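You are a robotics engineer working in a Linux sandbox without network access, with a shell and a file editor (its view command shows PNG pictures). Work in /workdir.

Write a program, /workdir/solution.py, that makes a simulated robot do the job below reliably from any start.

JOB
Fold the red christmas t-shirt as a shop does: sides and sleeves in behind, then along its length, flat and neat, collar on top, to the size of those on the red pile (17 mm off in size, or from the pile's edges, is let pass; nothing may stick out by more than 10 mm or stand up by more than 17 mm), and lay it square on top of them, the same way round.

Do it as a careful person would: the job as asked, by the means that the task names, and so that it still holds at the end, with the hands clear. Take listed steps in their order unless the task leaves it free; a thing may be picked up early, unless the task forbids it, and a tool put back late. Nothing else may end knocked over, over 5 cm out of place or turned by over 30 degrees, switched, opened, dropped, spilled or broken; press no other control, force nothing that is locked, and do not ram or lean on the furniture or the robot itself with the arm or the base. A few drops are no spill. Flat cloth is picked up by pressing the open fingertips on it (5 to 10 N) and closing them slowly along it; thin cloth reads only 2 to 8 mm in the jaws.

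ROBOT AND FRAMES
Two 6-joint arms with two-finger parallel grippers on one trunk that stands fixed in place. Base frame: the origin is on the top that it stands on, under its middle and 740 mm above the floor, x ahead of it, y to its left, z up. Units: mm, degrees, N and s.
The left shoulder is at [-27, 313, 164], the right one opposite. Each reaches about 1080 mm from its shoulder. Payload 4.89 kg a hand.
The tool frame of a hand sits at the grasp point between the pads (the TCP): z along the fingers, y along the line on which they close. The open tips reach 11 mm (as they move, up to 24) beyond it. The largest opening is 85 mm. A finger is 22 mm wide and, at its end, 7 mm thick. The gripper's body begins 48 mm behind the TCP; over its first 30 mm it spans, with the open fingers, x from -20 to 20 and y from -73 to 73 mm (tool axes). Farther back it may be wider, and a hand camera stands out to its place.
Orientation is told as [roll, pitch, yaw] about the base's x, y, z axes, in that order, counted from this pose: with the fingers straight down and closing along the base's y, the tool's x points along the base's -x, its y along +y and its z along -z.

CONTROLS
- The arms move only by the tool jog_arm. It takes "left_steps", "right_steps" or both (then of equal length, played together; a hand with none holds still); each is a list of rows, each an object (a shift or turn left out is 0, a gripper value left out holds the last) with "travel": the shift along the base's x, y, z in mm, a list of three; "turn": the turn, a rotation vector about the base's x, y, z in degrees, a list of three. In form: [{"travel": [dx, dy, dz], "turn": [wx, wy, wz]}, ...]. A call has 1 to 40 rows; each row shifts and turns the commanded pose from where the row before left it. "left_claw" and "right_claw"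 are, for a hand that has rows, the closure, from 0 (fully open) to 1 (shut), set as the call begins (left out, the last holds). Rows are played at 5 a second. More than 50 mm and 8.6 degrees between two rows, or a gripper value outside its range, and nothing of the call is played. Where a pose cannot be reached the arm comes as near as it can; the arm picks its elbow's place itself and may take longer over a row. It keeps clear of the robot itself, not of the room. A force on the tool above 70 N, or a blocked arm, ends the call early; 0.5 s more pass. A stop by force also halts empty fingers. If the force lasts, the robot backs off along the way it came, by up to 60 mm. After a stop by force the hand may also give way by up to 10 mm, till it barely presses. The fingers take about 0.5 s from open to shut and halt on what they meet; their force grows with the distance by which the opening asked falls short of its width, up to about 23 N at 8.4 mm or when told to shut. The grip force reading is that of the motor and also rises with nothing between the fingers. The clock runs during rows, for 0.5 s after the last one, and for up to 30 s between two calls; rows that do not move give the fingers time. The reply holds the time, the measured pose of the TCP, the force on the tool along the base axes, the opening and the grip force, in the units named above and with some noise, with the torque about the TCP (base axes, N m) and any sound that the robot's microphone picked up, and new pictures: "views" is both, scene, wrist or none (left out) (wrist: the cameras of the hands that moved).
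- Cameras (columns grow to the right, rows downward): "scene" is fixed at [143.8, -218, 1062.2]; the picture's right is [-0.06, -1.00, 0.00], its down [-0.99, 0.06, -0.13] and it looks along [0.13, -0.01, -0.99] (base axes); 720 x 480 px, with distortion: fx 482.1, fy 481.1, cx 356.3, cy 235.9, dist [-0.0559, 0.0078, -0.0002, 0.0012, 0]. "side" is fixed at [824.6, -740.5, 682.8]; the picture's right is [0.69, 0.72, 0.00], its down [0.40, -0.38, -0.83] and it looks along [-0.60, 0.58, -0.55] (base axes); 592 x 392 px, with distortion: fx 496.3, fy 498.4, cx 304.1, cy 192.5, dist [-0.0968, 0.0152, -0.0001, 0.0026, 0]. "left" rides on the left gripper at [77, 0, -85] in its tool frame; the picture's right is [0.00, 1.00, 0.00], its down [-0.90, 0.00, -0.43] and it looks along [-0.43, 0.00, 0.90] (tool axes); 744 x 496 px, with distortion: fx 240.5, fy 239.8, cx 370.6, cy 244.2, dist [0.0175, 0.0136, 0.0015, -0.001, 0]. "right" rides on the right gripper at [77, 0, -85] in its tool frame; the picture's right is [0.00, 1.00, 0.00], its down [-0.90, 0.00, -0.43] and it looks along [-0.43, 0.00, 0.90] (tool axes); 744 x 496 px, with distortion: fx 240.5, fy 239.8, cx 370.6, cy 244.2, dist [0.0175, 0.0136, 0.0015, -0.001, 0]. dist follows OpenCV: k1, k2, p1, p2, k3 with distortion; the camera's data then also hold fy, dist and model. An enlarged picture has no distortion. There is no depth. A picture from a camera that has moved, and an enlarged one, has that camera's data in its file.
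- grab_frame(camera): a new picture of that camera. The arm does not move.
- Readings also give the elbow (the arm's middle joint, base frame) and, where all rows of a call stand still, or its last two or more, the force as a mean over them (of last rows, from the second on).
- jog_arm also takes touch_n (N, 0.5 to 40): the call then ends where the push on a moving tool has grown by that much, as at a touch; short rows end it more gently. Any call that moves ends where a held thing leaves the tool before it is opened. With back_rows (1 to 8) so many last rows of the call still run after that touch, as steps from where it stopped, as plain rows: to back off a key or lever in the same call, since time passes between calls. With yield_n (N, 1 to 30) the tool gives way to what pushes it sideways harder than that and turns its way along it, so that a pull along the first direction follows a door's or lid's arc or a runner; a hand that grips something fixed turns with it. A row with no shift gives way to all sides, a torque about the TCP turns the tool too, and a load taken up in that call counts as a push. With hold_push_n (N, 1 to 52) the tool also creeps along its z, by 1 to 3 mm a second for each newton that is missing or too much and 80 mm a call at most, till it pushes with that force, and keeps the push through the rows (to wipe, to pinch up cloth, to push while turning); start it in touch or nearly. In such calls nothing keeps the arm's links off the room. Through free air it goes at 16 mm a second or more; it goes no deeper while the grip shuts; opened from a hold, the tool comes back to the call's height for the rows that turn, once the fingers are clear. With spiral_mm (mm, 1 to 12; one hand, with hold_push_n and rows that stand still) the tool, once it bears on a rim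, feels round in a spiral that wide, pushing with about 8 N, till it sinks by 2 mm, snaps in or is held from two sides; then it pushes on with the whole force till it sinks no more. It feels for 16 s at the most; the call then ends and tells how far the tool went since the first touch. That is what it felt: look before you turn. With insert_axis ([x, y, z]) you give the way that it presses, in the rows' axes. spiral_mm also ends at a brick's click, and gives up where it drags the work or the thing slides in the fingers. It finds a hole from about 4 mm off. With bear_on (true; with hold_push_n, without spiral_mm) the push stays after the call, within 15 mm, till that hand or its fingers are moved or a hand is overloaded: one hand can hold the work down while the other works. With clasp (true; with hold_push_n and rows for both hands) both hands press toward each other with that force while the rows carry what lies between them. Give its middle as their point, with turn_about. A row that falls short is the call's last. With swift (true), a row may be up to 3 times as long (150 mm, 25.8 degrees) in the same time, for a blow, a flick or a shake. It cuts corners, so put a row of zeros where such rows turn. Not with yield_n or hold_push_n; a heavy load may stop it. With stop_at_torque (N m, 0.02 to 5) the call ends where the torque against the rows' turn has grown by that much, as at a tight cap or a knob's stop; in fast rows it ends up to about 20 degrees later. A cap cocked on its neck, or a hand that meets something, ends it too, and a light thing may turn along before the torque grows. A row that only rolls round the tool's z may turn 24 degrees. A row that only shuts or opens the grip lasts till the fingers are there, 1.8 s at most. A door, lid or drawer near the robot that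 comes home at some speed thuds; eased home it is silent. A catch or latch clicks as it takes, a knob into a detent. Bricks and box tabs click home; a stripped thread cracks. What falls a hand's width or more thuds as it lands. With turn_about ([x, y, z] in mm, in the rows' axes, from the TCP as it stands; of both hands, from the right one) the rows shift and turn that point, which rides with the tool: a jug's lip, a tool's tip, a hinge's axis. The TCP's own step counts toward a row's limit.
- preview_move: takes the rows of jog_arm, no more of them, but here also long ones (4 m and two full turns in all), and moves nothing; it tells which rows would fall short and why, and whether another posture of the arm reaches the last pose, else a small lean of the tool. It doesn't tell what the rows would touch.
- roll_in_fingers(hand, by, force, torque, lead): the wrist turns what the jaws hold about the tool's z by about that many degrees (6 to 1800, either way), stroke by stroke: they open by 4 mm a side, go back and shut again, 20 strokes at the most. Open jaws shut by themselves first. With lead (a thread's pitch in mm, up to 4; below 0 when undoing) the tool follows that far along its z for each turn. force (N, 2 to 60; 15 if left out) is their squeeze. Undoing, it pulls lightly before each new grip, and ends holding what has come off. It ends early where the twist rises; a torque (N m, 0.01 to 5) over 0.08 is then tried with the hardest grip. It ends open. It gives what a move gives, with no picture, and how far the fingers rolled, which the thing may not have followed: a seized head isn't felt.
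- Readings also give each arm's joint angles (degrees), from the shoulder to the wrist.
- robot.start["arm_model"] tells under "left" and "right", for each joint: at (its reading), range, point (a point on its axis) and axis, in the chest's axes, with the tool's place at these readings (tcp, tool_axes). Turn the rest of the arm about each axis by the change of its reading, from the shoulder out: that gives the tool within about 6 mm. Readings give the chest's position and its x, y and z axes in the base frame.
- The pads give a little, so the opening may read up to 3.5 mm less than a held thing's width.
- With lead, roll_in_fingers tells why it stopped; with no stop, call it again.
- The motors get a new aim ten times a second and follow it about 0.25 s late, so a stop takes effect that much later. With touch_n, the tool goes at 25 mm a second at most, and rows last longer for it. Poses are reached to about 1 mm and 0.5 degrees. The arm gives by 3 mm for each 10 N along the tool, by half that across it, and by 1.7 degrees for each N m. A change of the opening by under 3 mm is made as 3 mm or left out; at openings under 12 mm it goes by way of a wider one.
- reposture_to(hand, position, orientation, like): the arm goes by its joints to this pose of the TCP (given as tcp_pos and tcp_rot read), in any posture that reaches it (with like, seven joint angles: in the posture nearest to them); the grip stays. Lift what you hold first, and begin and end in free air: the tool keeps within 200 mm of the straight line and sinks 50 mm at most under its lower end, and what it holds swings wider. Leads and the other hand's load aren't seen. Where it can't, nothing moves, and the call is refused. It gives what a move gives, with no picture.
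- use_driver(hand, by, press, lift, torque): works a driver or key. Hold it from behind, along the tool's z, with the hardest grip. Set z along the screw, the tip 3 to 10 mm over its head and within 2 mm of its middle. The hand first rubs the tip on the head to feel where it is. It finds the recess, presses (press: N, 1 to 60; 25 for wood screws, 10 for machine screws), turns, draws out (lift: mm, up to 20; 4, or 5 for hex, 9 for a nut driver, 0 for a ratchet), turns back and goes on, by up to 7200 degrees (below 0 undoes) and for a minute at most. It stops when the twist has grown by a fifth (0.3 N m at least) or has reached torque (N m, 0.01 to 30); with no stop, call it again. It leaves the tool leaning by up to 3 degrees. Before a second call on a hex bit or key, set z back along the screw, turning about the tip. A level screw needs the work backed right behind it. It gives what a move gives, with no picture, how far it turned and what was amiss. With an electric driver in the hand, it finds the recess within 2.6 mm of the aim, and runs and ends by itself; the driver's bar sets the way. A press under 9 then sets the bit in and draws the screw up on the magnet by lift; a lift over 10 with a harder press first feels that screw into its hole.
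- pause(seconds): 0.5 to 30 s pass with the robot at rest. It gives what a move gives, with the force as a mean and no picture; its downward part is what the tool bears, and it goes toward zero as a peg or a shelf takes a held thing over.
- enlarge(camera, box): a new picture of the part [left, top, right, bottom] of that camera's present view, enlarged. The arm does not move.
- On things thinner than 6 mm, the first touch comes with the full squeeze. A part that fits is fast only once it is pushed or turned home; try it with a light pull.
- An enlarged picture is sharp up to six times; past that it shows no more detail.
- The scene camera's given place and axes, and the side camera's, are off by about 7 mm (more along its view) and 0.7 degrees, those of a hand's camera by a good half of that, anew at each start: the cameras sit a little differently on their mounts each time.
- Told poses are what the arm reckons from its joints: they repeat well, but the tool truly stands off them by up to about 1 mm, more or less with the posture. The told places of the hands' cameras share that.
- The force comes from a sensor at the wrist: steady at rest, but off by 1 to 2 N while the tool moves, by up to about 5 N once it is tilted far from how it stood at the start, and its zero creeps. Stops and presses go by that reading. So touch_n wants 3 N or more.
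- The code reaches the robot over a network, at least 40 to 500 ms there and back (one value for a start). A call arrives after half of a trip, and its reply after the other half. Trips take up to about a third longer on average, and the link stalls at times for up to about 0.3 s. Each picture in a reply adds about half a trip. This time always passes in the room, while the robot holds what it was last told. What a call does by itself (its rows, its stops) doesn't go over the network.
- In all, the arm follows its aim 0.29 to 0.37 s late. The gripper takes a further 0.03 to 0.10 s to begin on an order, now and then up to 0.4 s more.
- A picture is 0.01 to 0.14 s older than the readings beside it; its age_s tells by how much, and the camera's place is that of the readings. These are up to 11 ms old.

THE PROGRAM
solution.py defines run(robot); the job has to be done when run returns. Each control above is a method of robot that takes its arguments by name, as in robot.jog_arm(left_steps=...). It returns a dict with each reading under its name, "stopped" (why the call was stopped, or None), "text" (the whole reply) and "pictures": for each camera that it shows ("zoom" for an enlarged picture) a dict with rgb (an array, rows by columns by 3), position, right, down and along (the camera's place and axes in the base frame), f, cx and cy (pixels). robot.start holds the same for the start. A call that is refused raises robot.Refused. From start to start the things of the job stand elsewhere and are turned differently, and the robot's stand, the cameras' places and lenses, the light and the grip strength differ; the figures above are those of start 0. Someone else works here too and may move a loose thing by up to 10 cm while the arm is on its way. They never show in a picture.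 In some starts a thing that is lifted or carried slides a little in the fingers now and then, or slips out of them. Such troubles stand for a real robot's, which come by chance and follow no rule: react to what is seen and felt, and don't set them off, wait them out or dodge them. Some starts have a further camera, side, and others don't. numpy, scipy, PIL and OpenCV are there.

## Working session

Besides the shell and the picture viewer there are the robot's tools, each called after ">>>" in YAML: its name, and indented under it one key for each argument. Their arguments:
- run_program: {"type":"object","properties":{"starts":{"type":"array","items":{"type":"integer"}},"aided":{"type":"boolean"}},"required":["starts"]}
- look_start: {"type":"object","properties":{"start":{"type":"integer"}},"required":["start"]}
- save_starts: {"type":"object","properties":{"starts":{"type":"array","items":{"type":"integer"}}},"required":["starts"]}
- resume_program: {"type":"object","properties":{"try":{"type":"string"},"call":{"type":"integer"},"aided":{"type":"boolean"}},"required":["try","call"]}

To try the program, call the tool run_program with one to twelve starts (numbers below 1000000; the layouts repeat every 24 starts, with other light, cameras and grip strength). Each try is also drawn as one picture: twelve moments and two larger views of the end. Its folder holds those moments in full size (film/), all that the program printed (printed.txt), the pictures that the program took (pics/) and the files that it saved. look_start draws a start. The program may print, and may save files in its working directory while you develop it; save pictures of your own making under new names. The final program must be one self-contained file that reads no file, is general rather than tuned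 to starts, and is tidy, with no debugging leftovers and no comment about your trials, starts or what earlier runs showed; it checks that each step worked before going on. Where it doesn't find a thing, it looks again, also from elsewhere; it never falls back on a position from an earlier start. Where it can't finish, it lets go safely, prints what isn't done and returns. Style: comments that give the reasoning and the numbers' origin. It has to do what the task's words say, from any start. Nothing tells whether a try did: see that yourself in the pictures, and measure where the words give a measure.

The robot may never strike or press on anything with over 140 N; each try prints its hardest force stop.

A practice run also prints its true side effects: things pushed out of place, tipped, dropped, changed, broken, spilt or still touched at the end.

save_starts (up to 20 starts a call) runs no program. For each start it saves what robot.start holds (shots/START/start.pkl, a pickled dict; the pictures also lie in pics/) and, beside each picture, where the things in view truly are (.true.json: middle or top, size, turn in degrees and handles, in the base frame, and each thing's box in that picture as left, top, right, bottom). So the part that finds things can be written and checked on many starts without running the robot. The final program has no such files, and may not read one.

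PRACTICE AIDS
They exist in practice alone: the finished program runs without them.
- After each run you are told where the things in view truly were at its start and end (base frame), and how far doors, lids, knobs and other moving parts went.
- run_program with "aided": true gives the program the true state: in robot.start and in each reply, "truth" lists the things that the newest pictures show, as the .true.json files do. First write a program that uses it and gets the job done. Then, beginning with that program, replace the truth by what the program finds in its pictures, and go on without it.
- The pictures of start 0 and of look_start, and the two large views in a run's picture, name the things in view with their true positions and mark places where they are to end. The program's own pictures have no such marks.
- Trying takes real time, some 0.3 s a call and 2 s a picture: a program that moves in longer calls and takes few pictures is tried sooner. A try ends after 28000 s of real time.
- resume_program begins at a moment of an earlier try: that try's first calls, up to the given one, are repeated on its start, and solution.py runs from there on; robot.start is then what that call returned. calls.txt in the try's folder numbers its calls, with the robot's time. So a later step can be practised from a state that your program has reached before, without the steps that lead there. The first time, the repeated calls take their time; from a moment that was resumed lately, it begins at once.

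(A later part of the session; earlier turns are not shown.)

```bash
cd /workdir && cat src/d_see.py src/dev.py src/e_table.py
```

```text
# ---------------------------------------------------------------------------
# Seeing. Pictures are redrawn as maps of a level plane, in base coordinates.
# ---------------------------------------------------------------------------

CELL = 1.5                      # mm; about a hand camera's pixel from 360 mm
MAP = np.stack(np.meshgrid(np.arange(-150, 720, CELL), np.arange(-680, 680, CELL), indexing="ij"), -1)
SPACING = 4.0                   # mm between the points of an outline


class Frame:
    """A place and a direction on the table: w counts along it, u to its right."""

    def __init__(self, origin, axis):
        self.origin, self.axis = np.array(origin, float), unit(axis)
        self.right = -across(self.axis)

    def __call__(self, u, w):
        return self.origin + np.multiply.outer(u, self.right) + np.multiply.outer(w, self.axis)

    def local(self, points):
        return (points - self.origin) @ np.stack([self.right, self.axis], -1)


class Box(Frame):
    """The smallest rectangle round some points, its axis nearest to `hint`."""

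    def __init__(self, points, hint):
        turn = cv2.minAreaRect(points.astype(np.float32))[2]
        axes = heading(turn + 90.0 * np.arange(4))
        super().__init__((0, 0), axes[np.argmax(axes @ hint)])
        inside = self.local(points)
        self.origin = self(*(inside.min(0) + inside.max(0)) / 2)
        self.size = np.ptp(inside, axis=0)

    def corners(self, margin=0.0):
        return self(*(np.array([[-1, -1], [1, -1], [1, 1], [-1, 1]]) * (self.size / 2 + margin)).T)

    def distance(self, points):
        """How far points lie outside the rectangle (below 0 inside)."""
        out = np.abs(self.local(points)) - self.size / 2
        return length(np.maximum(out, 0)) + np.minimum(out.max(-1), 0)


def cells(points):
    """Points as OpenCV wants them on a map."""
    return np.round((points - MAP[0, 0]) / CELL)[..., ::-1].astype(np.int32)


def filled(polygon):
    return cv2.fillPoly(np.zeros(MAP.shape[:2], np.uint8), [cells(polygon)], 1) > 0


def resampled(loop):
    """A closed line as evenly spaced points, anticlockwise."""
    if (across(loop) * np.roll(loop, -1, 0)).sum() < 0:
        loop = loop[::-1]
    loop = np.r_[loop, loop[:1]]
    arc = np.r_[0, np.cumsum(length(np.diff(loop, axis=0)))]
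    steps = np.arange(0, arc[-1] - SPACING / 2, SPACING)
    return np.stack([np.interp(steps, arc, loop[:, k]) for k in (0, 1)], -1)


def outward(loop, reach=2):
    return -across(unit(np.roll(loop, -reach, 0) - np.roll(loop, reach, 0)))


def outlines(mask, least_area):
    """The outlines of a mask's patches, largest first."""
    found = cv2.findContours(mask.astype(np.uint8), cv2.RETR_EXTERNAL, cv2.CHAIN_APPROX_NONE)[0]
    loops = []
    for contour in sorted(found, key=cv2.contourArea, reverse=True):
        if cv2.contourArea(contour) * CELL ** 2 >= least_area:
            loop = MAP[contour[:, 0, 1], contour[:, 0, 0]]
            loop = resampled(ndimage.gaussian_filter1d(loop, 1.0, axis=0, mode="wrap"))
            loops.append(loop + outward(loop) * CELL / 2)   # the contour runs through the last cells inside
    return loops


def redness(rgb):
    """About 0.7 on the cloth and near 0 on the table, in light and shade alike."""
    return (rgb[..., 0] - rgb[..., 1:].max(-1)) / (rgb[..., 0] + 8)


RED = 0.3                       # the redness of an even mix of cloth and table


class View:
    """A picture with its camera; `mount` corrects the camera's told place
    (mm) and axes (degrees), and `balls` are the robot's links at the time."""

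    def __init__(self, picture, mount=np.zeros(6), balls=STAND_BALLS, radii=STAND_RADIUS):
        self.picture, self.balls, self.radii = picture, balls, radii
        axes = np.stack([picture[k] for k in ("right", "down", "along")], -1)
        self.place = picture["position"] + axes @ mount[:3]
        self.axes = axes @ Rotation.from_rotvec(mount[3:], degrees=True).as_matrix()
        self.maps = {}

    def pixels(self, points, z):
        p = self.picture
        ray = (points - self.place[:2]) @ self.axes[:2] + (z - self.place[2]) * self.axes[2]
        x, y = (ray[..., k] / np.maximum(ray[..., 2], 1) for k in (0, 1))
        k1, k2, p1, p2, k3 = p.get("dist", np.zeros(5))
        r2 = np.minimum(x * x + y * y, 5)
        scale = 1 + r2 * (k1 + r2 * (k2 + r2 * k3))
        return (p["f"] * (x * scale + 2 * p1 * x * y + p2 * (r2 + 2 * x * x)) + p["cx"],
                p.get("fy", p["f"]) * (y * scale + p1 * (r2 + 2 * y * y) + 2 * p2 * x * y) + p["cy"])

    def map(self, z):
        """The colours of the plane at height z; black outside the picture."""
        if z not in self.maps:
            columns, rows = (np.float32(v) for v in self.pixels(MAP, z))
            rgb = cv2.remap(np.float32(self.picture["rgb"]), columns, rows, cv2.INTER_LINEAR)
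            self.maps[z] = cv2.GaussianBlur(rgb, (0, 0), 0.8)
        return self.maps[z]

    def red(self, z):
        return ndimage.binary_opening(redness(self.map(z)) > RED)

    def shows(self, points, z):
        """Whether points are in the picture and not behind the robot."""
        columns, rows = self.pixels(points, z)
        height, width = self.picture["rgb"].shape[:2]
        rays = np.c_[points, np.full(len(points), z)] - self.place
        balls = self.balls - self.place
        depth = unit(rays) @ balls.T
        hidden = ((depth > self.radii + 40) & (depth < length(rays)[:, None])
                  & (length(balls) ** 2 - depth ** 2 < self.radii ** 2)).any(1)
        return ~hidden & (columns > 5) & (columns < width - 5) & (rows > 5) & (rows < height - 5)

    def onto(self, points, z, new_z):
        """Where points of the map at height z lie if they truly are at new_z."""
        return self.place[:2] + (points - self.place[:2]) * (new_z - self.place[2]) / (z - self.place[2])

    def trees(self, z):
        """The middles of the printed trees: green patches on a white disc."""
        rgb = self.map(z)
        green = (rgb[..., 1] - rgb[..., 0]) / (rgb[..., 1] + 8) > 0.13
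        green &= rgb[..., 1] > rgb[..., 2]
        labels, count = ndimage.label(ndimage.binary_closing(ndimage.binary_opening(green), iterations=5))
        areas = np.bincount(labels.ravel()) * CELL ** 2
        return [MAP[labels == k].mean(0) for k in range(1, count + 1) if 500 < areas[k] < 5000]


# ---------------------------------------------------------------------------
# The shirt and the pile
# ---------------------------------------------------------------------------

# Half of the shirt as it lies flat, measured in pictures: u from its middle
# line, w from its hem.
HEM_CORNER, ARMPIT, CUFF_CORNER = np.array([160.0, 0]), np.array([162.0, 257]), np.array([200.0, 250])
SLEEVE_TIP, SHOULDER, NECK = np.array([243.0, 338]), np.array([130.0, 400]), np.array([47.0, 437])
HALF = np.array([HEM_CORNER, ARMPIT, CUFF_CORNER, SLEEVE_TIP, SHOULDER, NECK, (25, 429), (0, 427)])
PATTERN = resampled(np.r_[HALF, HALF[-2::-1] * (-1, 1)])
PRINT_RADIUS, PRINT_W = 67.0, 280.0
FOLDED = np.array([182.0, 222.0])   # only to know the pile by; its size is then measured


def find_pile(view, z):
    """Among the printed trees, the one that a red rectangle surrounds best:
    (score from 0 to 1, the tree's place, the rectangle), or None."""
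    u, w = (g.ravel() for g in np.meshgrid(np.arange(-125, 126, 6.0), np.arange(-145, 146, 6.0)))
    tree_w = -55.0                  # the tree lies this far from the pile's middle, away from the collar
    out = np.maximum(np.abs(u) - FOLDED[0] / 2, np.abs(w) - FOLDED[1] / 2)
    disc = np.hypot(u, w - tree_w) - PRINT_RADIUS
    inside, outside = (out < -6) & (disc > 6) & (w < 90), (out > 8) | (disc < -8)
    red, best = view.red(z), None
    for tree in view.trees(z):
        for turn in range(0, 360, 4):
            frame = Frame(tree - tree_w * heading(turn), heading(turn))
            column, row = np.clip(cells(frame(u, w)), 0, np.array(red.shape[::-1]) - 1).T
            score = red[row, column][inside].mean() - red[row, column][outside].mean()
            if best is None or score > best[0]:
                best = score, tree, frame
    if best is None:
        return None
    return best[0], best[1], Box(best[2](*(FOLDED / 2 * [[-1, -1], [1, -1], [1, 1], [-1, 1]]).T), best[2].axis)


def depth_in(loop, points):
    """How far points lie inside an outline (below 0 outside)."""
    distance, nearest = spatial.cKDTree(loop).query(points)
    return distance * np.sign(((loop[nearest] - points) * outward(loop)[nearest]).sum(-1))


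CLOTH_Z = 3.0                   # the height of a flat shirt's outline


class Sight:
    """The shirt in one picture: its outline, and which points of it are true
    edges rather than the end of what shows."""

    def __init__(self, view, red, outline, seen):
        self.view, self.red, self.outline, self.seen = view, red, outline, seen
        self.middle = MAP[filled(outline)].mean(0)
        self.search, self.normals = spatial.cKDTree(outline), outward(outline)
        self.frame = self.off = None

    def compare(self, model, frame):
        """For each point of a model outline: its place, the nearest point of
        this outline, and how far off that is (99 if it is no such edge)."""
        points = frame(*model.T)
        off, nearest = self.search.query(points)
        facing = ((frame(*outward(model).T) - frame.origin) * self.normals[nearest]).sum(1)
        return points, nearest, np.where(self.seen[nearest] & (facing > 0.7), off, 99)

    def settle(self, model, frame, part=1.0):
        """Shift and turn a frame till that part of the model lies on the outline."""
        for tolerance in (20, 14, 10, 7, 7):
            points, nearest, off = self.compare(model, frame)
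            weight, normal = part * np.exp(-(off / tolerance) ** 2 / 2), self.normals[nearest]
            middle = np.average(points, 0, part + np.zeros(len(points)))
            rows = np.c_[normal, (across(points - middle) * normal).sum(1) / 200]
            error = ((self.outline[nearest] - points) * normal).sum(1)
            step = np.linalg.solve((rows.T * weight) @ rows + 0.5 * np.eye(3), (rows.T * weight) @ error)
            frame = Frame(frame.origin + step[:2] + across(frame.origin - middle) * step[2] / 200,
                          frame.axis + across(frame.axis) * step[2] / 200)
        return frame

    def find(self, model, part, frame):
        """Where a part of a model outline lies, near a frame; and the share of it that agrees."""
        frames = [self.settle(model, Frame(frame(0, w), frame.axis), part) for w in (0, -20, 20)]
        return max(((f, (self.compare(model, f)[2][part] < 6).mean()) for f in frames), key=lambda found: found[1])

    def guesses(self):
        """Frames in which 160 mm of the outline look like the pattern round a corner."""
        window, count = np.arange(-20, 21), len(self.outline)
        pieces = (self.outline @ (1, 1j))[(np.arange(count)[:, None] + window) % count]
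        middles = pieces.mean(1)
        pieces = pieces - middles[:, None]
        for corner in [c * (side, 1) for c in (HEM_CORNER, SLEEVE_TIP, NECK) for side in (-1, 1)]:
            piece = (PATTERN @ (1, 1j))[(np.argmin(length(PATTERN - corner)) + window) % len(PATTERN)]
            match = pieces @ np.conj(piece - piece.mean())
            misfit = (np.abs(pieces) ** 2).sum(1) - 2 * np.abs(match)
            dips = np.flatnonzero(misfit == ndimage.minimum_filter1d(misfit, 15, mode="wrap"))
            for k in dips[np.argsort(misfit[dips])][:4]:
                turn = match[k] / abs(match[k])
                origin = middles[k] - turn * piece.mean()
                yield Frame((origin.real, origin.imag), (-turn.imag, turn.real))

    def fit(self, flat_x, guesses):
        """Lay the flat pattern on the outline so that as much of it as possible
        agrees. Only between the two flat_x need the cloth lie flat."""
        self.seen = self.seen & (self.outline[:, 0] > flat_x[0])

        def score(frame):
            points, _, off = self.compare(PATTERN, frame)
            stray = depth_in(PATTERN, frame.local(self.outline)) < -25
            missing = (depth_in(self.outline, points) < -20) & (points[:, 0] > flat_x[0] + 30) & (points[:, 0] < flat_x[1])
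            return np.exp(-(off / 8) ** 2 / 2).sum() - 0.3 * stray.sum() - 0.4 * missing.sum()

        self.frame = max((self.settle(PATTERN, guess) for guess in guesses), key=score)
        self.off = self.compare(PATTERN, self.frame)[2]
        snap_sight(self)  # DEV

    def agreement(self, part):
        """The share of a part of the pattern that the outline follows."""
        return (self.off[part] < 9).sum() / max(len(self.off[part]), 1)

    def print_shows(self, frame):
        """Whether the cloth is not all red where the print would be."""
        inside = ndimage.binary_erosion(filled(self.outline), iterations=5)
        inside &= length(MAP - frame(0, PRINT_W)) < PRINT_RADIUS + 10
        return (inside & ~self.red).sum() * CELL ** 2 > 120

    def hem(self, flat_from, expected):
        """A straight edge from whose ends two sides run off squarely, the
        trunk's width apart, can only be the hem. Gives those ends, or None.
        Where the hem is expected to show, it may be less straight and square."""
        line, count = self.outline, len(self.outline)
        sharp = self.sharpness(8)
        corners = np.flatnonzero((sharp == ndimage.maximum_filter1d(sharp, 13, mode="wrap")) & (sharp > 7))
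        found = []
        for i, j in itertools.permutations(corners, 2):
            frame = Frame(line[i], across(line[j] - line[i]))
            bow = np.abs(frame.local(line[np.arange(i, i + (j - i) % count) % count])[:, 1]).max()
            # Room is left for a turned corner, and for pleats along the trunk; for
            # deeper ones where the cloth is known not to be bunched up.
            pleats = 58 if min(line[i, 0], line[j, 0]) > flat_from + 80 > 0 else 30
            # The sides are followed for 100 mm, or for 70 if they run into bunched cloth.
            for last in (26, 18):
                sides = frame.local(line[np.array([i - np.arange(8, last), j + np.arange(8, last)]) % count])
                doubt = bow + 1.5 * np.abs(angle(sides[:, -1] - sides[:, 0]) - 90).max()
                width = sides[1, :, 0].mean() - sides[0, :, 0].mean()
                if doubt < (55 if expected else 29) and -pleats < width - 2 * HEM_CORNER[0] < 12:
                    found.append((doubt, i, j))
        return line[list(min(found)[1:])] if found else None

    def sharpness(self, reach):
        """How far each point stands out from the chord between its neighbours."""
        chord = (np.roll(self.outline, reach, 0) + np.roll(self.outline, -reach, 0)) / 2
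        return ((self.outline - chord) * self.normals).sum(1)

    def tip(self, k):
        """Outline point k as a tip: its place and the way into the cloth."""
        near = self.outline[(k + np.arange(-12, 13)) % len(self.outline)]
< truncated lines 296-308 >
...ame.origin, place, 50)
        if tip is None or not self.seen.any():
            return None
        # A pleat may have shifted the corner; it then still has the pattern's shape.
        off = spatial.cKDTree(self.outline[self.seen]).query(self.frame(*PATTERN[near].T) + tip[0] - place)[0]
        return tip if self.agreement(near) > 0.6 or (off < 8).mean() > 0.85 else None

    def tips(self):
        """The outline's tips, those that stand out most first."""
        score = length(self.outline - self.middle) + 2 * self.sharpness(10)
        score = np.where(ndimage.minimum_filter1d(self.seen, 5, mode="wrap"), score, 0)
        peaks = np.flatnonzero((score == ndimage.maximum_filter1d(score, 21, mode="wrap")) & (score > 0))
        return [self.tip(k) for k in peaks[np.argsort(-score[peaks])]]


import os, time, traceback, pickle
START=int(os.getcwd().split('start')[-1]) if 'start' in os.getcwd() else 0
LAY=START%24; VAR=START//24
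def log(*a):
    f1=lambda x:np.round(np.asarray(x,float),2 if np.abs(x).max()<2 else 0 if np.size(x)>3 and np.abs(x).max()>50 else 1).tolist() if isinstance(x,(np.ndarray,float,np.floating)) and np.size(x) else [f'{q.name}:{q.lineno}' for q in x] if isinstance(x,list) and x and hasattr(x[0],'lineno') else tuple(f1(y) for y in x) if isinstance(x,tuple) else x
    with open('log.txt','a') as f: print(*[str(f1(x)).replace('.0,',',').replace('.0]',']') for x in a],file=f)
def trace_reply(s):
    l=s.reply; I=lambda v:str([int(round(x)) for x in v]).replace(' ','')
    names=[f.name for f in traceback.extract_stack()[-7:-1] if f.name not in ('play','move','jog','run','job','shift')]
    log('  ','/'.join(names[-2:]),l['time_s'],*[f"| {I(s.poses[k])} F{I(l[h+'_wrist_force'])} {l[h+'_finger_gap']}/{l[h+'_grip_force']:.0f}" for k,h in enumerate(HANDS)])
    ex=[x for x in l['text'].split('\n') if not x.startswith(('left_','right_','chest','time_s','left joints','right joints','stops so','picture')) and 'as much as was asked' not in x]
    if ex and ex!=['']: log('    !',str(ex)[:260])
    if l['time_s']>P['tmax']: raise Done
    global TRUTH
    for t in l.get('truth') or []:
        if 'own_corners' in t and 'christmas' in t['name']: TRUTH=t; log('    T',t.get('own_corners'),t.get('neck'),t.get('lies_open'),t.get('top_z'))
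TRUTH={}; COUNT=[0]
def snap(name,view,z,c,half,lines=(),dots=()):
    s=half/200; g=np.stack(np.meshgrid(c[0]+half-s*np.arange(400),c[1]+half-s*np.arange(400),indexing='ij'),-1)
    im=cv2.remap(view.picture['rgb'],*(np.float32(v) for v in view.pixels(g,z)),cv2.INTER_CUBIC)[:,:,::-1].copy()
    px=lambda p:np.round((np.array(c)+half-p)/s)[...,::-1].astype(np.int32)
    for l in lines: cv2.polylines(im,[px(l)],True,(255,255,0))
    for p,col in dots: cv2.circle(im,tuple(map(int,px(p))),0,col,-1)
    for k,p in enumerate(TRUTH.get('own_corners',[]) if name=='shirt' else []): cv2.circle(im,tuple(map(int,px(np.array(p[:2])))),4,(0,255,255) if k<2 else (255,255,0),-1)
    cv2.putText(im,f"top {TRUTH.get('top_z')}",(300,392),0,.5,(0,255,255),1)
    COUNT[0]+=1; cv2.imwrite(f's{COUNT[0]:02d}_{name}.png',im); log('snap',COUNT[0],name,'top',TRUTH.get('top_z'))
def snap_sight(s):
    o=s.outline; half=max(170,np.ptp(o,axis=0).max()/2+45)
    dots=[(p,(0,255,0) if e<9 else (255,0,0)) for p,e in zip(s.frame(*PATTERN.T),s.off)] if s.frame else []
    snap(s.name,s.view,s.z,(o.min(0)+o.max(0))/2,half,dots=dots+[(p,(0,255,255)) for p in o[~s.seen]])
def side_zoom(A,name,c,half):
    p=SIDE or A.robot.start['pictures'].get('side')
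    if p is None: return
    X=np.array([*c,20])[:3]-p['position']; z=X@p['along']
    u=p['cx']+p['f']*(X@p['right'])/z; v=p['cy']+p['f']*(X@p['down'])/z; d=half*p['f']/z; H,W=392,592
    try:
        q=A.robot.enlarge(camera='side',box=[int(max(0,u-d)),int(max(0,v-d*.8)),int(min(W,u+d)),int(min(H,v+d*.8))])
        COUNT[0]+=1; cv2.imwrite(f's{COUNT[0]:02d}_z{name}.png',q['pictures']['zoom']['rgb'][:,:,::-1])
    except Exception as e: log('zoom',str(e)[:100])
SIDE=None
class Done(BaseException): pass
def save_table(t):
    d={k:v for k,v in t.__dict__.items() if k!='arms'}; d['pile']=(t.pile.corners(),t.pile.axis)
    p=t.arms.robot.start['pictures'].get('side'); d['sidecam']=d.get('sidecam') or (p and {k:v for k,v in p.items() if k!='rgb'})
    pickle.dump(d,open('table.pkl','wb'))
def hand_zoom(A,name):
    side_zoom(A,name,(*A.poses[np.argmax(np.abs(A.poses[:,1])),:2],20),90)
def wrists(A,name,views):
    COUNT[0]+=1; pickle.dump(([v.picture for v in views],A.poses.copy()),open(f'w{COUNT[0]:02d}_{name}.pkl','wb'))
def save_final(table,view):
    COUNT[0]+=1; pickle.dump((view.picture,view.place,view.axes,table.pile.corners(),table.pile.axis,table.top,table.tree),open(f'w{COUNT[0]:02d}_final.pkl','wb'))
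def log_truth(table):
    T=table.arms.robot.grab_frame(camera="scene").get("truth") or []
    s=[t for t in T if 'christmas' in t['name']]; p=sorted([t for t in T if 'folded' in t['name']],key=lambda t:-t['centre'][2])
    if s and p:
        f=Frame(p[0]['centre'][:2],heading(p[0]['yaw']+90.)); c=f.local(np.array(s[0]['corners'],float)[:,:2])
        log("TRUTH corners",c,"thick",s[0]['top_z']-42,"neck",f.local(np.array(s[0]['neck'][:2],float)),"pile err",f.local(table.pile.origin),float(wrap(angle(table.pile.axis)-angle(f.axis))))
class Table:
    """The table's far end, the pile and the shirt, as the hand cameras show them."""

    def __init__(self, arms):
        self.arms, self.mounts = arms, np.zeros((2, 6))
        self.fence(520.0)           # room for a first look; the far side may be a wall
        views = [self.look(np.array([260.0, 110 * s]), 380, hand, 90 * s) for hand, s in ((0, 1), (1, -1))]
        self.find_end(views)
        self.top = 40.0             # a first guess at the pile's height
        self.search_pile(views)
        self.calibrate()
        self.measure_pile()

    def fence(self, wall):
        # A wall behind the robot is out of the cameras' sight; it can be no
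        # nearer than the pole of the scene camera, which leans back to x = -205.
        self.wall = wall
        self.arms.walls = [(np.array([1.0, 0, 0]), wall - 8), (np.array([-1.0, 0, 0]), 205.0)]

    def look(self, place, z, hand=None, yaw=0.0):
        """A picture of a place, with the fingertips at height z. A lean of 15
        degrees and this lead put the place in the middle of what the fingers
        leave free."""
        arms = self.arms
        if hand is None:
            hand = 1 - arms.holding[0] if arms.holding else int(place[1] < 0)
        tips = np.minimum(place + heading(yaw) * (63 + 0.14 * z), (self.wall - 130, np.inf))
        goals = {hand: at(tips, z, yaw, 15 * heading(yaw), VIEWING)}
        if 1 - hand not in arms.holding:
            goals[1 - hand] = parked(1 - hand, np.clip(arms.poses[1 - hand, 3], -100, 100))
        arms.gaps[hand] = OPEN
        arms.play(arms.way_to({h: [goal] for h, goal in goals.items()}), rest=1)
        arms.read_back()
        return self.view(hand)

    def view(self, hand):
        """A picture from where that hand is now; with no hand, the scene camera's."""
        arms, camera = self.arms, "scene" if hand is None else HANDS[hand]
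        picture = arms.robot.grab_frame(camera=camera)["pictures"][camera]
        balls = np.concatenate([arm_shape(h, arms.poses[h], arms.gaps[h])[0] for h in (0, 1)] + [STAND_BALLS])
        # The radii hold a safety margin of about a fifth that hides nothing.
        return View(picture, np.zeros(6) if hand is None else self.mounts[hand], balls, 0.8 * np.r_[BALL_RADIUS, BALL_RADIUS, STAND_RADIUS])

    def find_end(self, views):
        """The table ends where the colour steps most along x: at the dark foot
        of a wall, or at an edge beyond which the bluish floor shows."""
        part = (MAP[:, 0, 0] > 330)[:, None], np.abs(MAP[0, :, 1]) < 330
        part = np.ix_(np.flatnonzero(part[0]), np.flatnonzero(part[1])[::6])
        places, steps = MAP[part], []
        for view in views:
            rgb = view.map(0)[part]
            bare = view.shows(places.reshape(-1, 2), 0).reshape(places.shape[:2])
            bare = ndimage.binary_erosion(bare & (redness(rgb) < RED) & (rgb.min(-1) > 40), np.ones((9, 1)))
            step = ndimage.gaussian_filter1d(np.log(rgb + 5), 2, axis=0, order=1)
            steps.append(np.ma.masked_array(step, np.dstack([~bare] * 3)))
        steps = np.ma.concatenate(steps, 1)
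        profile = np.ma.median(steps, axis=1).filled(0) * (steps.count(1) > 10)
        k = np.argmax(length(profile))
        red, _, blue = profile[max(k - 10, 0):k + 10].sum(0)
        self.end = places[k, 0, 0]
        # Blue gains about 18 % on red over an edge, and nothing on a wall.
        self.fence(2000.0 if blue - red > 0.08 else self.end - 8)
        # Up to here a hand can pinch: on the table, and with room for its knuckles.
        self.reach = min(self.end - 20, self.wall - 70)
        log("end", self.end, float(blue - red))  # DEV

    def search_pile(self, views):
        """Find the pile in these pictures, or else in pictures from elsewhere."""
        places = [np.array([x, y]) for x in (180.0, 380.0) for y in (250.0, -250.0)]
        while True:
            found = [f for f in (find_pile(view, self.top) for view in views) if f and f[0] > 0.55]
            if found:
                _, self.tree, self.pile = max(found, key=lambda f: f[0])
                return
            if not places:
                raise Trouble("the pile is not to be seen")
            views = [self.look(places.pop(0), 380)]

    def calibrate(self):
        """Both cameras look at the pile's tree from several sides. That gives
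        the errors of their mounts, and the pile's height."""
        # Near the robot, the tree is hidden from some sides by an arm's shoulder.
        sights, inwards = [], -np.sign(self.tree[1])
        stations = ((90, 320, 0, 80), (0, 220, -60, 180), (0, 220, -60, -20), (-90, 320, 0, 80),
                    (0, 300, -120, 80), (45, 260, -40, 120), (-45, 260, -40, 120), (0, 380, -100, 0))
        for hand in (0, 1):
            count = len(sights)
            for yaw, z, ahead, aside in stations:
                place = np.array([max(self.tree[0], 220) + ahead, self.tree[1] + inwards * aside])
                with contextlib.suppress(Trouble):
                    view = self.look(place, z, hand, yaw * (1, -1)[hand])
                    sights += [(hand, view.picture, np.array(view.pixels(tree, self.top)))
                               for tree in view.trees(self.top) if length(tree - self.tree) < 30
                               and view.shows(tree + 32 * heading(np.arange(0.0, 360, 45)), self.top).all()]
                if len(sights) >= count + 4:
                    break

        def misfit(x):
            # The mounts err by about 4 mm and 0.4 degrees; a tree is found to 0.5 px.
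            mounts = x[3:].reshape(2, 6)
            errors = [(View(picture, mounts[hand]).pixels(x[:2], x[2]) - pixel) / 0.5 for hand, picture, pixel in sights]
            return np.concatenate(errors + [(x[:3] - start[:3]) / (30, 30, 10), (mounts / [3, 3, 3, 0.3, 0.3, 0.3]).ravel()])

        start = np.r_[self.tree, self.top, np.zeros(12)]
        best = optimize.least_squares(misfit, start, loss="soft_l1", f_scale=2).x
        self.tree, self.top, self.mounts = best[:2], best[2], best[3:].reshape(2, 6)
        log("calib", len(sights), best, misfit(best)[:2 * len(sights)] / 2)  # DEV

    def measure_pile(self):
        """The pile's top, from straight above, where its sides don't show."""
        for _ in range(3):
            view = self.look(self.pile.origin + (10, 0), 300)
            found = find_pile(view, self.top)
            if not found or found[0] < 0.55:
                self.search_pile([])
                continue
            moved = length(found[2].origin - self.pile.origin)
            _, self.tree, self.pile = found
            patch = outlines(view.red(self.top) & filled(self.pile.corners(14)), 0)[0]
            if moved < 40 and view.shows(patch, self.top).mean() > 0.9:
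                self.pile = Box(patch, self.pile.axis)
                # The tree is on the top shirt's middle line; a lower one may show beside it.
                aside = self.pile.local(self.tree)[0]
                self.pile.origin, self.pile.size[0] = self.pile(aside, 0), self.pile.size[0] - abs(aside)
                break
        self.arms.pile = self.pile
        # The shirt is folded on the other side of the table, beyond `border`.
        self.side = -np.sign(self.pile.origin[1])
        self.border = (self.side * self.pile.corners()[:, 1]).max()
        log("pile", self.pile.origin, float(angle(self.pile.axis)) - 90, self.pile.size, self.top, self.tree, self.pile.local(self.tree))  # DEV
        snap("pile", view, self.top, self.pile.origin, 160, [self.pile.corners()])  # DEV

    def place(self, x, out):
        """The place at x, `out` mm to the working side."""
        return np.array([x, self.side * out], float)

    def can_pinch(self, places):
        """Whether open fingers (22 mm either way) stay on the table and off the pile."""
        return np.all((self.pile.distance(places) > 32) & (places[..., 0] < self.end - 14))

    def resting_place(self):
        """Where the shirt is put down after trouble."""
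        return self.place(min(320, self.end - 130), self.border + 230)

    def sight(self, view, z=CLOTH_Z, near=None):
        """The largest red patch beside the pile, or the one at a place; or None."""
        corners = self.pile.corners(8)
        corners = np.r_[view.onto(corners, self.top, z), view.onto(self.pile.corners(14), 0, z)]
        pile = filled(cv2.convexHull(np.float32(corners))[:, 0])
        red = view.red(z)
        loops = outlines(red & ~pile, 3000)
        if not loops:
            return None
        outline = loops[0] if near is None else max(loops, key=lambda loop: depth_in(loop, near))
        beside = outline + 7 * outward(outline)
        column, row = np.clip(cells(beside), 0, np.array(red.shape[::-1]) - 1).T
        seen = view.shows(beside, z) & ~pile[row, column] & (outline[:, 0] < self.end - 3)
        return Sight(view, red, outline, seen)

    def shirt(self, place, z=380, edge_z=CLOTH_Z, name="shirt"):
        """Look at the shirt; again if it is elsewhere or partly out of sight."""
        elsewhere = [self.place(x, out) for x, out in ((280, 250), (280, -50), (280, -330), (80, 200))]
        for _ in range(6):
            sight = self.sight(self.look(place, z), edge_z)
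            if sight is None:
                if not elsewhere:
                    break
                place, z = elsewhere.pop(0), 380
            elif sight.seen.all() or length(sight.middle - place) < 70:
                sight.name, sight.z = name, edge_z  # DEV
                return sight
            else:
                place = sight.middle
        raise Unseen("the shirt is not to be seen")
```

```bash
cd /workdir && cat src/f_spread.py src/h_job.py src/z_dev.py
```

```text
# ---------------------------------------------------------------------------
# Spreading the shirt: flat, face down, its hem towards the pile's side
# ---------------------------------------------------------------------------

SIDES = np.array([[-1, 1], [1, 1]])


def both(places, z, yaws, lean=(0, 0), give=HOLDING):
    """Waypoints for two hands."""
    return np.array([at(place, height, yaw, lean, give)
                     for place, height, yaw in zip(places, np.broadcast_to(z, 2), np.broadcast_to(yaws, 2))])


def spanning(middle, direction, span):
    """Two places `span` apart, the second in that direction (degrees) from the first."""
    return middle + np.outer((-0.5, 0.5), span * heading(direction))


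def closing(direction):
    """The yaw at which the jaws close along a direction."""
    return angle(direction) + 90


class Spreader:
    """A heap is opened in steps. Held up by a tip, its lowest point is the far
    end of a diagonal. Laid out by that, it shows a sleeve; laid out by both
    sleeves, its hem; and laid out by the corners of its hem, it lies flat."""

    def __init__(self, table):
        self.table, self.arms = table, table.arms
        self.layout, self.tries = None, 0
        # After a lay towards the robot the cloth is bunched up till x = flat_from,
        # and `span` is how far apart the hands had held it.
        self.flat_from, self.span = -np.inf, 0

    def spread(self, place, chest=None):
        """Gives the sight of the shirt as it lies ready for folding. It lies
        near `place`, or folded on the pile with its chest at `chest`."""
        table, arms, failures, by_hem = self.table, self.arms, 0, 0
        self.layout = self.find_layout()
        for _ in range(25):
            try:
                if chest is not None:
                    top, chest = chest, None
                    place = self.take_from_pile(top)
                sight = table.shirt(place)
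                sight.fit((self.flat_from, table.end), sight.guesses())
                on_table = sight.frame(*PATTERN.T)[:, 0] < table.end - 12
                trunk = on_table & ((PATTERN[:, 1] < 220) | (np.abs(PATTERN[:, 0]) < 105))
                flat = self.flat_from < 0 and sight.agreement(on_table) > 0.55
                log("ready?", sight.agreement(trunk), sight.agreement(on_table), sight.frame.origin, float(angle(sight.frame.axis)), sight.print_shows(sight.frame))  # DEV
                if flat and sight.agreement(trunk) > 0.7 and self.lies_right(sight):
                    return sight
                hem = self.flat_hem(sight) if flat else sight.hem(self.flat_from, self.flat_from > 0 and not arms.holding)
                sleeve, tips = self.other_sleeve(sight), self.tips(sight)
                log("spread", sight.agreement(slice(None)), flat, hem is not None, sleeve is not None, arms.holding)  # DEV
                self.flat_from = -np.inf
                if sleeve and hem is None:
                    place, by_hem = self.lay_by_sleeves(*sleeve), 0
                # Where laying it by the hem leads nowhere, that edge is folded over or is no hem.
                elif hem is not None and failures < 3 and by_hem < 2 + flat:
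                    arms.release(gap=25)
                    place = self.lay_by_hem(sight, hem, flat, 4 * failures)
                    by_hem += 0.4 if sight.agreement(trunk) > 0.75 else 1
                else:
                    arms.release(gap=25)
                    place, by_hem = self.lay_by_tail(tips), 0
                failures = 0
            except Unseen:
                arms.release(gap=25)
                chest = table.pile(0, 50)
            except Trouble as why:
                print("Trying again:", why)
                log("TROUBLE", why, traceback.extract_tb(why.__traceback__)[1:][-4:])  # DEV
                failures, self.flat_from = failures + 1, -np.inf
                place = place if isinstance(why, Missed) else table.resting_place()
                arms.set_down(place)
        raise Trouble("the shirt does not come to lie flat")

    def lies_right(self, sight):
        frame = sight.frame
        return (not sight.print_shows(frame) and frame.axis[1] * self.table.side > 0.9
                and length(frame.origin - self.layout.origin) < 70)

    @staticmethod
    def flat_hem(sight):
        """The hem's corners; one that hangs over the table's edge is taken from the pattern."""
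        tips = [sight.farthest(sight.frame(*unit(local - (0, 200))) - sight.frame.origin, sight.frame(*local), 50)
                for local in SIDES * HEM_CORNER]
        return np.array([tip[0] if tip else sight.frame(*local) for tip, local in zip(tips, SIDES * HEM_CORNER)])

    def other_sleeve(self, sight):
        """The tip of the sleeve that no hand holds, after a lay by a diagonal; or None."""
        if not self.arms.holding:
            return None
        apex = sight.farthest(np.array([1.0, 0]), sight.middle, 400)
        tips = [sight.corner(local) for local in SIDES * SLEEVE_TIP
                if sight.agreement(slice(None)) > 0.2 and sight.frame(*local)[0] > self.flat_from]
        tips = [tip for tip in tips if tip and tip[0][0] > apex[0][0] - 60]
        # No two places but the ends of a diagonal are over 495 mm apart.
        return max(tips, key=lambda tip: tip[0][0]) if tips else apex if self.span > 495 else None

    def tips(self, sight):
        """Tips to hang the shirt from, the most promising first."""
        tips = [tip for tip in sight.tips() if self.table.can_pinch(tip[0] + 12 * tip[1])]
        if self.flat_from > 0:
            # What hung lowest between the hands is a corner that neither held.
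            apex = sight.farthest(np.array([1.0, 0]), sight.middle, 400)
            flat = [sight.corner(local) for local in SIDES * HEM_CORNER if sight.frame(*local)[0] > self.flat_from]
            return [tip for tip in flat + [apex] if tip and self.table.can_pinch(tip[0] + 12 * tip[1])][:1] + tips

        # From the collar both hem corners hang equally low and would be caught
        # together; of a heap's two ends, the blunter is less likely the collar.
        def bluntness(tip):
            return (filled(sight.outline) & (length(MAP - tip[0]) < 45)).sum()

        tips = sorted(tips[:2], key=bluntness, reverse=True) + tips[2:4]
        self.tries += 1     # after a try that led nowhere, another tip comes first
        return [tips[k] for k in np.roll(np.arange(len(tips)), 1 - self.tries)]

    def take_from_pile(self, chest):
        """Open the shirt that lies on the pile. A light, narrow pinch takes only its upper half."""
        pile = self.table.pile
        tips = [(chest + u * pile.right + w * pile.axis, -pile.axis) for u, w in ((-48, 20), (48, 20), (0, -20), (0, -90))]
        return self.lay_by_tail(tips, self.table.top + 16, 26, 4.0)

    def lay_by_tail(self, tips, surface=0.0, gap=40, force=7.5):
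        """Hang the shirt from one tip, trail it over the table, and take its tail too."""
        table, arms = self.table, self.arms
        holder, outwards = int(table.side < 0), table.place(0, 1)
        x, out = min(380, table.end - 100, table.wall - 180), table.border + 120
        for tip, inward in tips:
            with contextlib.suppress(Trouble):
                choice = arms.choose([[at(tip + 12 * inward, surface + z, closing(inward), give=give)]
                                      for z, give in ((0, TIPPING), (130, ALOFT))], gap, [(holder,)])
                log("tip", tip, inward)  # DEV
                arms.pinch(choice, -inward, 2, force)
                break
        else:
            raise Missed("no tip of the shirt can be caught")
        yaw = 90 if arms.poses[holder, 3] > 0 else -90

        def find_tail():
            arms.check_hold()
            sight = table.sight(table.look(table.place(x - 30, out + 40), 280, 1 - holder))
            if sight: snap("tail", sight.view, 3, table.place(x, out + 100), 200)  # DEV
            # Nearer to the holding hand the cloth is in the air.
            return sight and sight.farthest(-outwards, table.place(x, out + 30), 200)

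        # The shirt's longest diagonal is 525 mm; held elsewhere or still folded, it hangs
        # shorter. The tail is dragged a little, so that corners of different reach come apart.
        for share, lift in ((1.0, 130 + 5 * surface), (0.68, 0)):
            arms.move({holder: [arms.here(holder, (0, 0, lift), ALOFT)] + [
                at(table.place(x, out + share * far), share * z, yaw, give=ALOFT)
                for far, z in ((0, 540), (20, 490), (120, 400), (250, 320), (380, 260))]})
            tail = find_tail()
            if tail:
                break
        for bite in (7, 13, 18):
            if not tail or not table.can_pinch(tail[0] + bite * tail[1]):
                raise Trouble("the shirt's tail is not to be seen")
            tip, inward = tail
            log("tail", tip, inward)  # DEV
            with contextlib.suppress(Missed):
                arms.pinch(arms.choose([[at(tip + bite * inward, 0, closing(inward), give=PINCHING)]], 32, [(1 - holder,)]), -inward)
                break
            tail = find_tail()
        else:
            raise Trouble("the shirt's tail can't be caught")
        # Below a diagonal, the other sleeve hangs 312 mm deep.
        self.span = self.hang([arms.here(h, (0, 0, 100 * (h != holder)), ALOFT) for h in (0, 1)])
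        place = self.lay_towards_robot(self.span, 312 if self.span > 470 else 270)
        # That sleeve now lies farthest from the robot, and nearer to the hem's corner
        # than to the first sleeve. The hand on that one keeps its hold for now.
        red = MAP[table.view(None).red(CLOTH_Z)]
        red = red[(np.abs(red[:, 1] - place[1]) < 230) & (red[:, 0] < table.end + 20) & (table.pile.distance(red) > 40)]
        apex = red[red[:, 0] > red[:, 0].max() - 25].mean(0) if len(red) else place
        log("apex", apex, arms.poses[:, :2])  # DEV
        arms.release(gap=25, hands=[int(np.argmin(length(arms.poses[:, :2] - apex)))])
        return place

    def lay_by_sleeves(self, tip, inward):
        """One hand holds a sleeve already; the other takes this tip."""
        table, arms = self.table, self.arms
        for bite in (12, 20, 28):
            grasp = np.minimum(tip + bite * inward, (table.reach, np.inf))
            if not table.can_pinch(grasp):
                continue
            with contextlib.suppress(Missed):
                arms.pinch(arms.choose([[at(grasp, 0, closing(inward), give=TIPPING)]], 36, [(1 - arms.holding[0],)]), -inward)
                break
        else:
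            raise Missed("the sleeve can't be caught")
        span = self.hang([arms.here(h, (*(0.1 * (arms.poses[1 - h, :2] - arms.poses[h, :2])), 150), ALOFT) for h in (0, 1)])
        place = self.lay_towards_robot(span, SLEEVE_TIP[1] + 8)
        arms.release(gap=25)
        return place

    def hang(self, lifted):
        """Lift the shirt between the hands and draw it taut. Gives their distance."""
        table, arms = self.table, self.arms
        middle = table.place(min(400, table.wall - 130), table.border + 215)
        places = spanning(middle, -90, max(length(arms.poses[0, :3] - arms.poses[1, :3]) - 15, 250))
        arms.follow([lifted, both(places, 380, np.floor(arms.poses[:, 3] / 180) * 180 + 90, give=ALOFT)])
        return arms.stretch(540)

    def lay_towards_robot(self, span, depth):
        """Draw the shirt, which hangs `depth` below the hands, over the table
        so that its lower edge lies flat."""
        table, arms = self.table, self.arms
        out, yaws, span = table.border + 215, arms.poses[:, 3], span - 12
        far, last_span = min(table.end - 48, table.wall - 110, 510), min(span - 50, 300)
        # The outer hand has to keep 205 mm from the base of its arm.
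        beside = max(BASES[0, 1] - (out + last_span / 2), 0)
        near = max(BASES[0, 0] + np.sqrt(max(205 ** 2 - beside ** 2, 0)), 185) + 15
        # Trailing cloth sags so that each mm of height costs about 0.68 mm of
        # its length. The hands stop pulling where its edge has come to `far`.
        last_z = np.clip((depth - (far - near)) / 0.68, 45, 260)
        way = [both(spanning(table.place(x, out), -90, apart), z, yaws, give=ALOFT)
               for x, z, apart in ((far + 30, 370, span), (far + 30, 310, span),
                                   ((far + near) / 2, (310 + last_z) / 2, span - 10),
                                   (near, last_z, min(span - 30, 380)), (near - 15, 22, last_span))]
        arms.follow(way)
        self.flat_from = near + 10
        log("laid", float(near), float(far), float(last_z))  # DEV
        return table.place((far + near) / 2 - 30, out)

    def find_layout(self):
        """Where the shirt shall lie: its hem beside the pile, and both the hem's corners in reach."""
        table = self.table
        x = min(table.end - 178, table.wall - 280, 330)
        # The collar has to touch down at x = 320 or more to pass the nearest arm's base.
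        collar = max(min(x + 80, table.reach - 165), x + 45, 320)
        layout = Frame(table.place(x, max(table.border + 32, -110)), table.place(collar - x, 455))
        log("layouts", layout.origin, layout.axis)  # DEV
        return layout

    def lay_by_hem(self, sight, hem, flat, deeper):
        """Hang the shirt from its hem and draw it over the table, face down if that can be told."""
        # A shallow bite keeps the flap that stands up between the jaws short.
        table, arms, gap, bite = self.table, self.arms, 28, 8 + deeper
        frame = sight.frame if flat else Frame(hem.mean(0), across(hem[1] - hem[0]))
        grasps = hem + bite * frame.axis + np.outer((13, -13), frame.right)
        grasps[:, 0] = np.minimum(grasps[:, 0], table.end - 20)
        grasps += np.outer(np.clip(34 - table.pile.distance(grasps), 0, 25), 1.3 * frame.axis)
        if not table.can_pinch(grasps):
            raise Trouble("the hem lies too near the pile")
        held = bite + gap / 2
        middle, direction = grasps.mean(0), angle(grasps[1] - grasps[0])
        span = min(length(grasps[1] - grasps[0]), 2 * HEM_CORNER[0] - 26)
        goal, axis = self.layout.origin, self.layout.axis
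        # The collar touches down 470 mm from the hem's place and is then drawn a little.
        top, yaw = goal + 490 * axis, closing(frame.axis)
        lifted = middle + 100 * frame.axis

        def rising(turn):
            return [both(grasps, 0, yaw, give=PINCHING),
                    both(spanning(middle + 50 * frame.axis, direction, span - 20), 150, yaw, give=ALOFT)] + [
                both(spanning(lifted + t * (top - lifted), direction + share * turn, span - 20), z, yaw + share * turn, give=ALOFT)
                for t, share, z in ((0.1, 0.25, 400), (0.3, 0.6, 450), (0.65, 0.9, 450))]

        def laying(direction, span, yaws):
            # The hem's edge ends `held` beyond the fingertips.
            return [both(spanning(goal + (held + far) * axis, direction, span), z, yaws, -lean * axis, give)
                    for far, z, lean, give in ((465, 440, 25, ALOFT), (465, 395, 25, ALOFT), (340, 340, 25, ALOFT),
                                               (170, 190, 20, ALOFT), (50, 50, 12, ALOFT), (0, 8, 7, HOLDING))]

        # Drawn with its trunk trailing as it now lies, the shirt keeps its upper
        # face up; after half a turn more it shows the other. Till it lies flat
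        # the print may be covered, and a much easier way is then preferred.
        keep = wrap(angle(axis) - angle(frame.axis))
        worth = (1000 if flat else 10) * (1 if sight.print_shows(frame) else -1)
        choices = []
        for turn, bonus in ((keep, -worth), (keep - 180, worth), (keep + 180, worth)):
            # The arm on the working side ends at the nearer corner, or the arms would cross.
            order = (0, 1) if (heading(direction + turn)[0] > 0) == (table.side > 0) else (1, 0)
            try:
                if abs(turn) < (215 if flat else 150):
                    choice = arms.choose(rising(turn) + laying(direction + turn, span, yaw + turn), gap, [order])
                    choices.append((choice.cost - bonus, turn, choice))
            except Trouble:
                continue
        if not choices:
            raise Trouble("the hem is out of reach")
        _, turn, choice = min(choices, key=lambda c: c[0])
        log("hem", float(keep), float(turn), worth, choice.hands, goal, axis)  # DEV

        def spanned(way, span):
            way = way.copy()
            way[..., :2] = way[..., :2].mean(1, keepdims=True) + unit(way[..., :2] - way[:, ::-1, :2]) * span / 2
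            return way

        arms.pinch(choice, -frame.axis)
        arms.follow([*choice.way[1:5], *spanned(choice.way[5:6], span - 20)])
        span = arms.stretch(2 * HEM_CORNER[0]) - 8
        arms.follow(spanned(choice.way[6:], span), step=35)
        arms.release(-(held + 20) * axis, 25)
        return goal + 210 * axis
# ---------------------------------------------------------------------------
# The job
# ---------------------------------------------------------------------------

# A try takes about 400 s. A shirt that lies on the pile is not folded anew after
# the first of these times (s), and nothing new is begun after the second.
SETTLE_AFTER, GIVE_UP_AFTER = 1700, 2400


def attempt(table, spreader, place, chest):
    """Spread, fold and stack the shirt once. Gives how it then lies on the pile."""
    folder = Folder(table, spreader.spread(place, chest))
    stacker = Stacker(table, *persist(folder.fold_length, folder.fold_sides()))
    table.measure_pile()
    persist(stacker.lay)
    return square_up(table)


def work(arms):
    """Try till the shirt lies well. Gives what is still amiss then, or None."""
    table, chest, amiss = None, None, "nothing could be begun"
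    for _ in range(12):
        try:
            if table is None:
                table = Table(arms)
                save_table(table)  # DEV
                spreader, place = Spreader(table), table.place(260, 110)
            seen = attempt(table, spreader, place, chest)
            if seen.flaw() < arms.leeway():
                return None
            amiss = "the shirt does not lie square on the pile"
            if arms.time() > SETTLE_AFTER and seen.tree is not None:
                break
            chest = table.pile(0, 50) if seen.tree is None else table.pile(*seen.tree + (0, 105))
        # A picture that shows something unforeseen may upset the arithmetic too;
        # the answer is the same: let go, look again and start over.
        except Exception as why:
            amiss, chest = str(why), None
            log("TROUBLE", why, traceback.extract_tb(why.__traceback__)[1:][-4:])  # DEV
            if not isinstance(why, Trouble): log('EXC', traceback.format_exc()[-900:])  # DEV
            place = table.resting_place() if table else np.array([300.0, 0.0])
            arms.set_down(place)
        if arms.time() > GIVE_UP_AFTER:
            break
        print("Starting over:", amiss)
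    return amiss


def run(robot):
    arms = Arms(robot)
    amiss = work(arms)
    with contextlib.suppress(Trouble):
        arms.play(arms.way_to({h: [parked(h, np.clip(arms.poses[h, 3], -100, 100))] for h in (0, 1)}))
    print("Not done: %s." % amiss if amiss else "The shirt lies folded and square on the pile.")
_run=run
def run(robot):
    t0=time.time(); c0=time.process_time()
    try: _run(robot)
    except Done: pass
    except Exception as e: log('EXC',traceback.format_exc()[-900:]); print('EXC',str(e)[:150])
    log('real',time.time()-t0,time.process_time()-c0)
```

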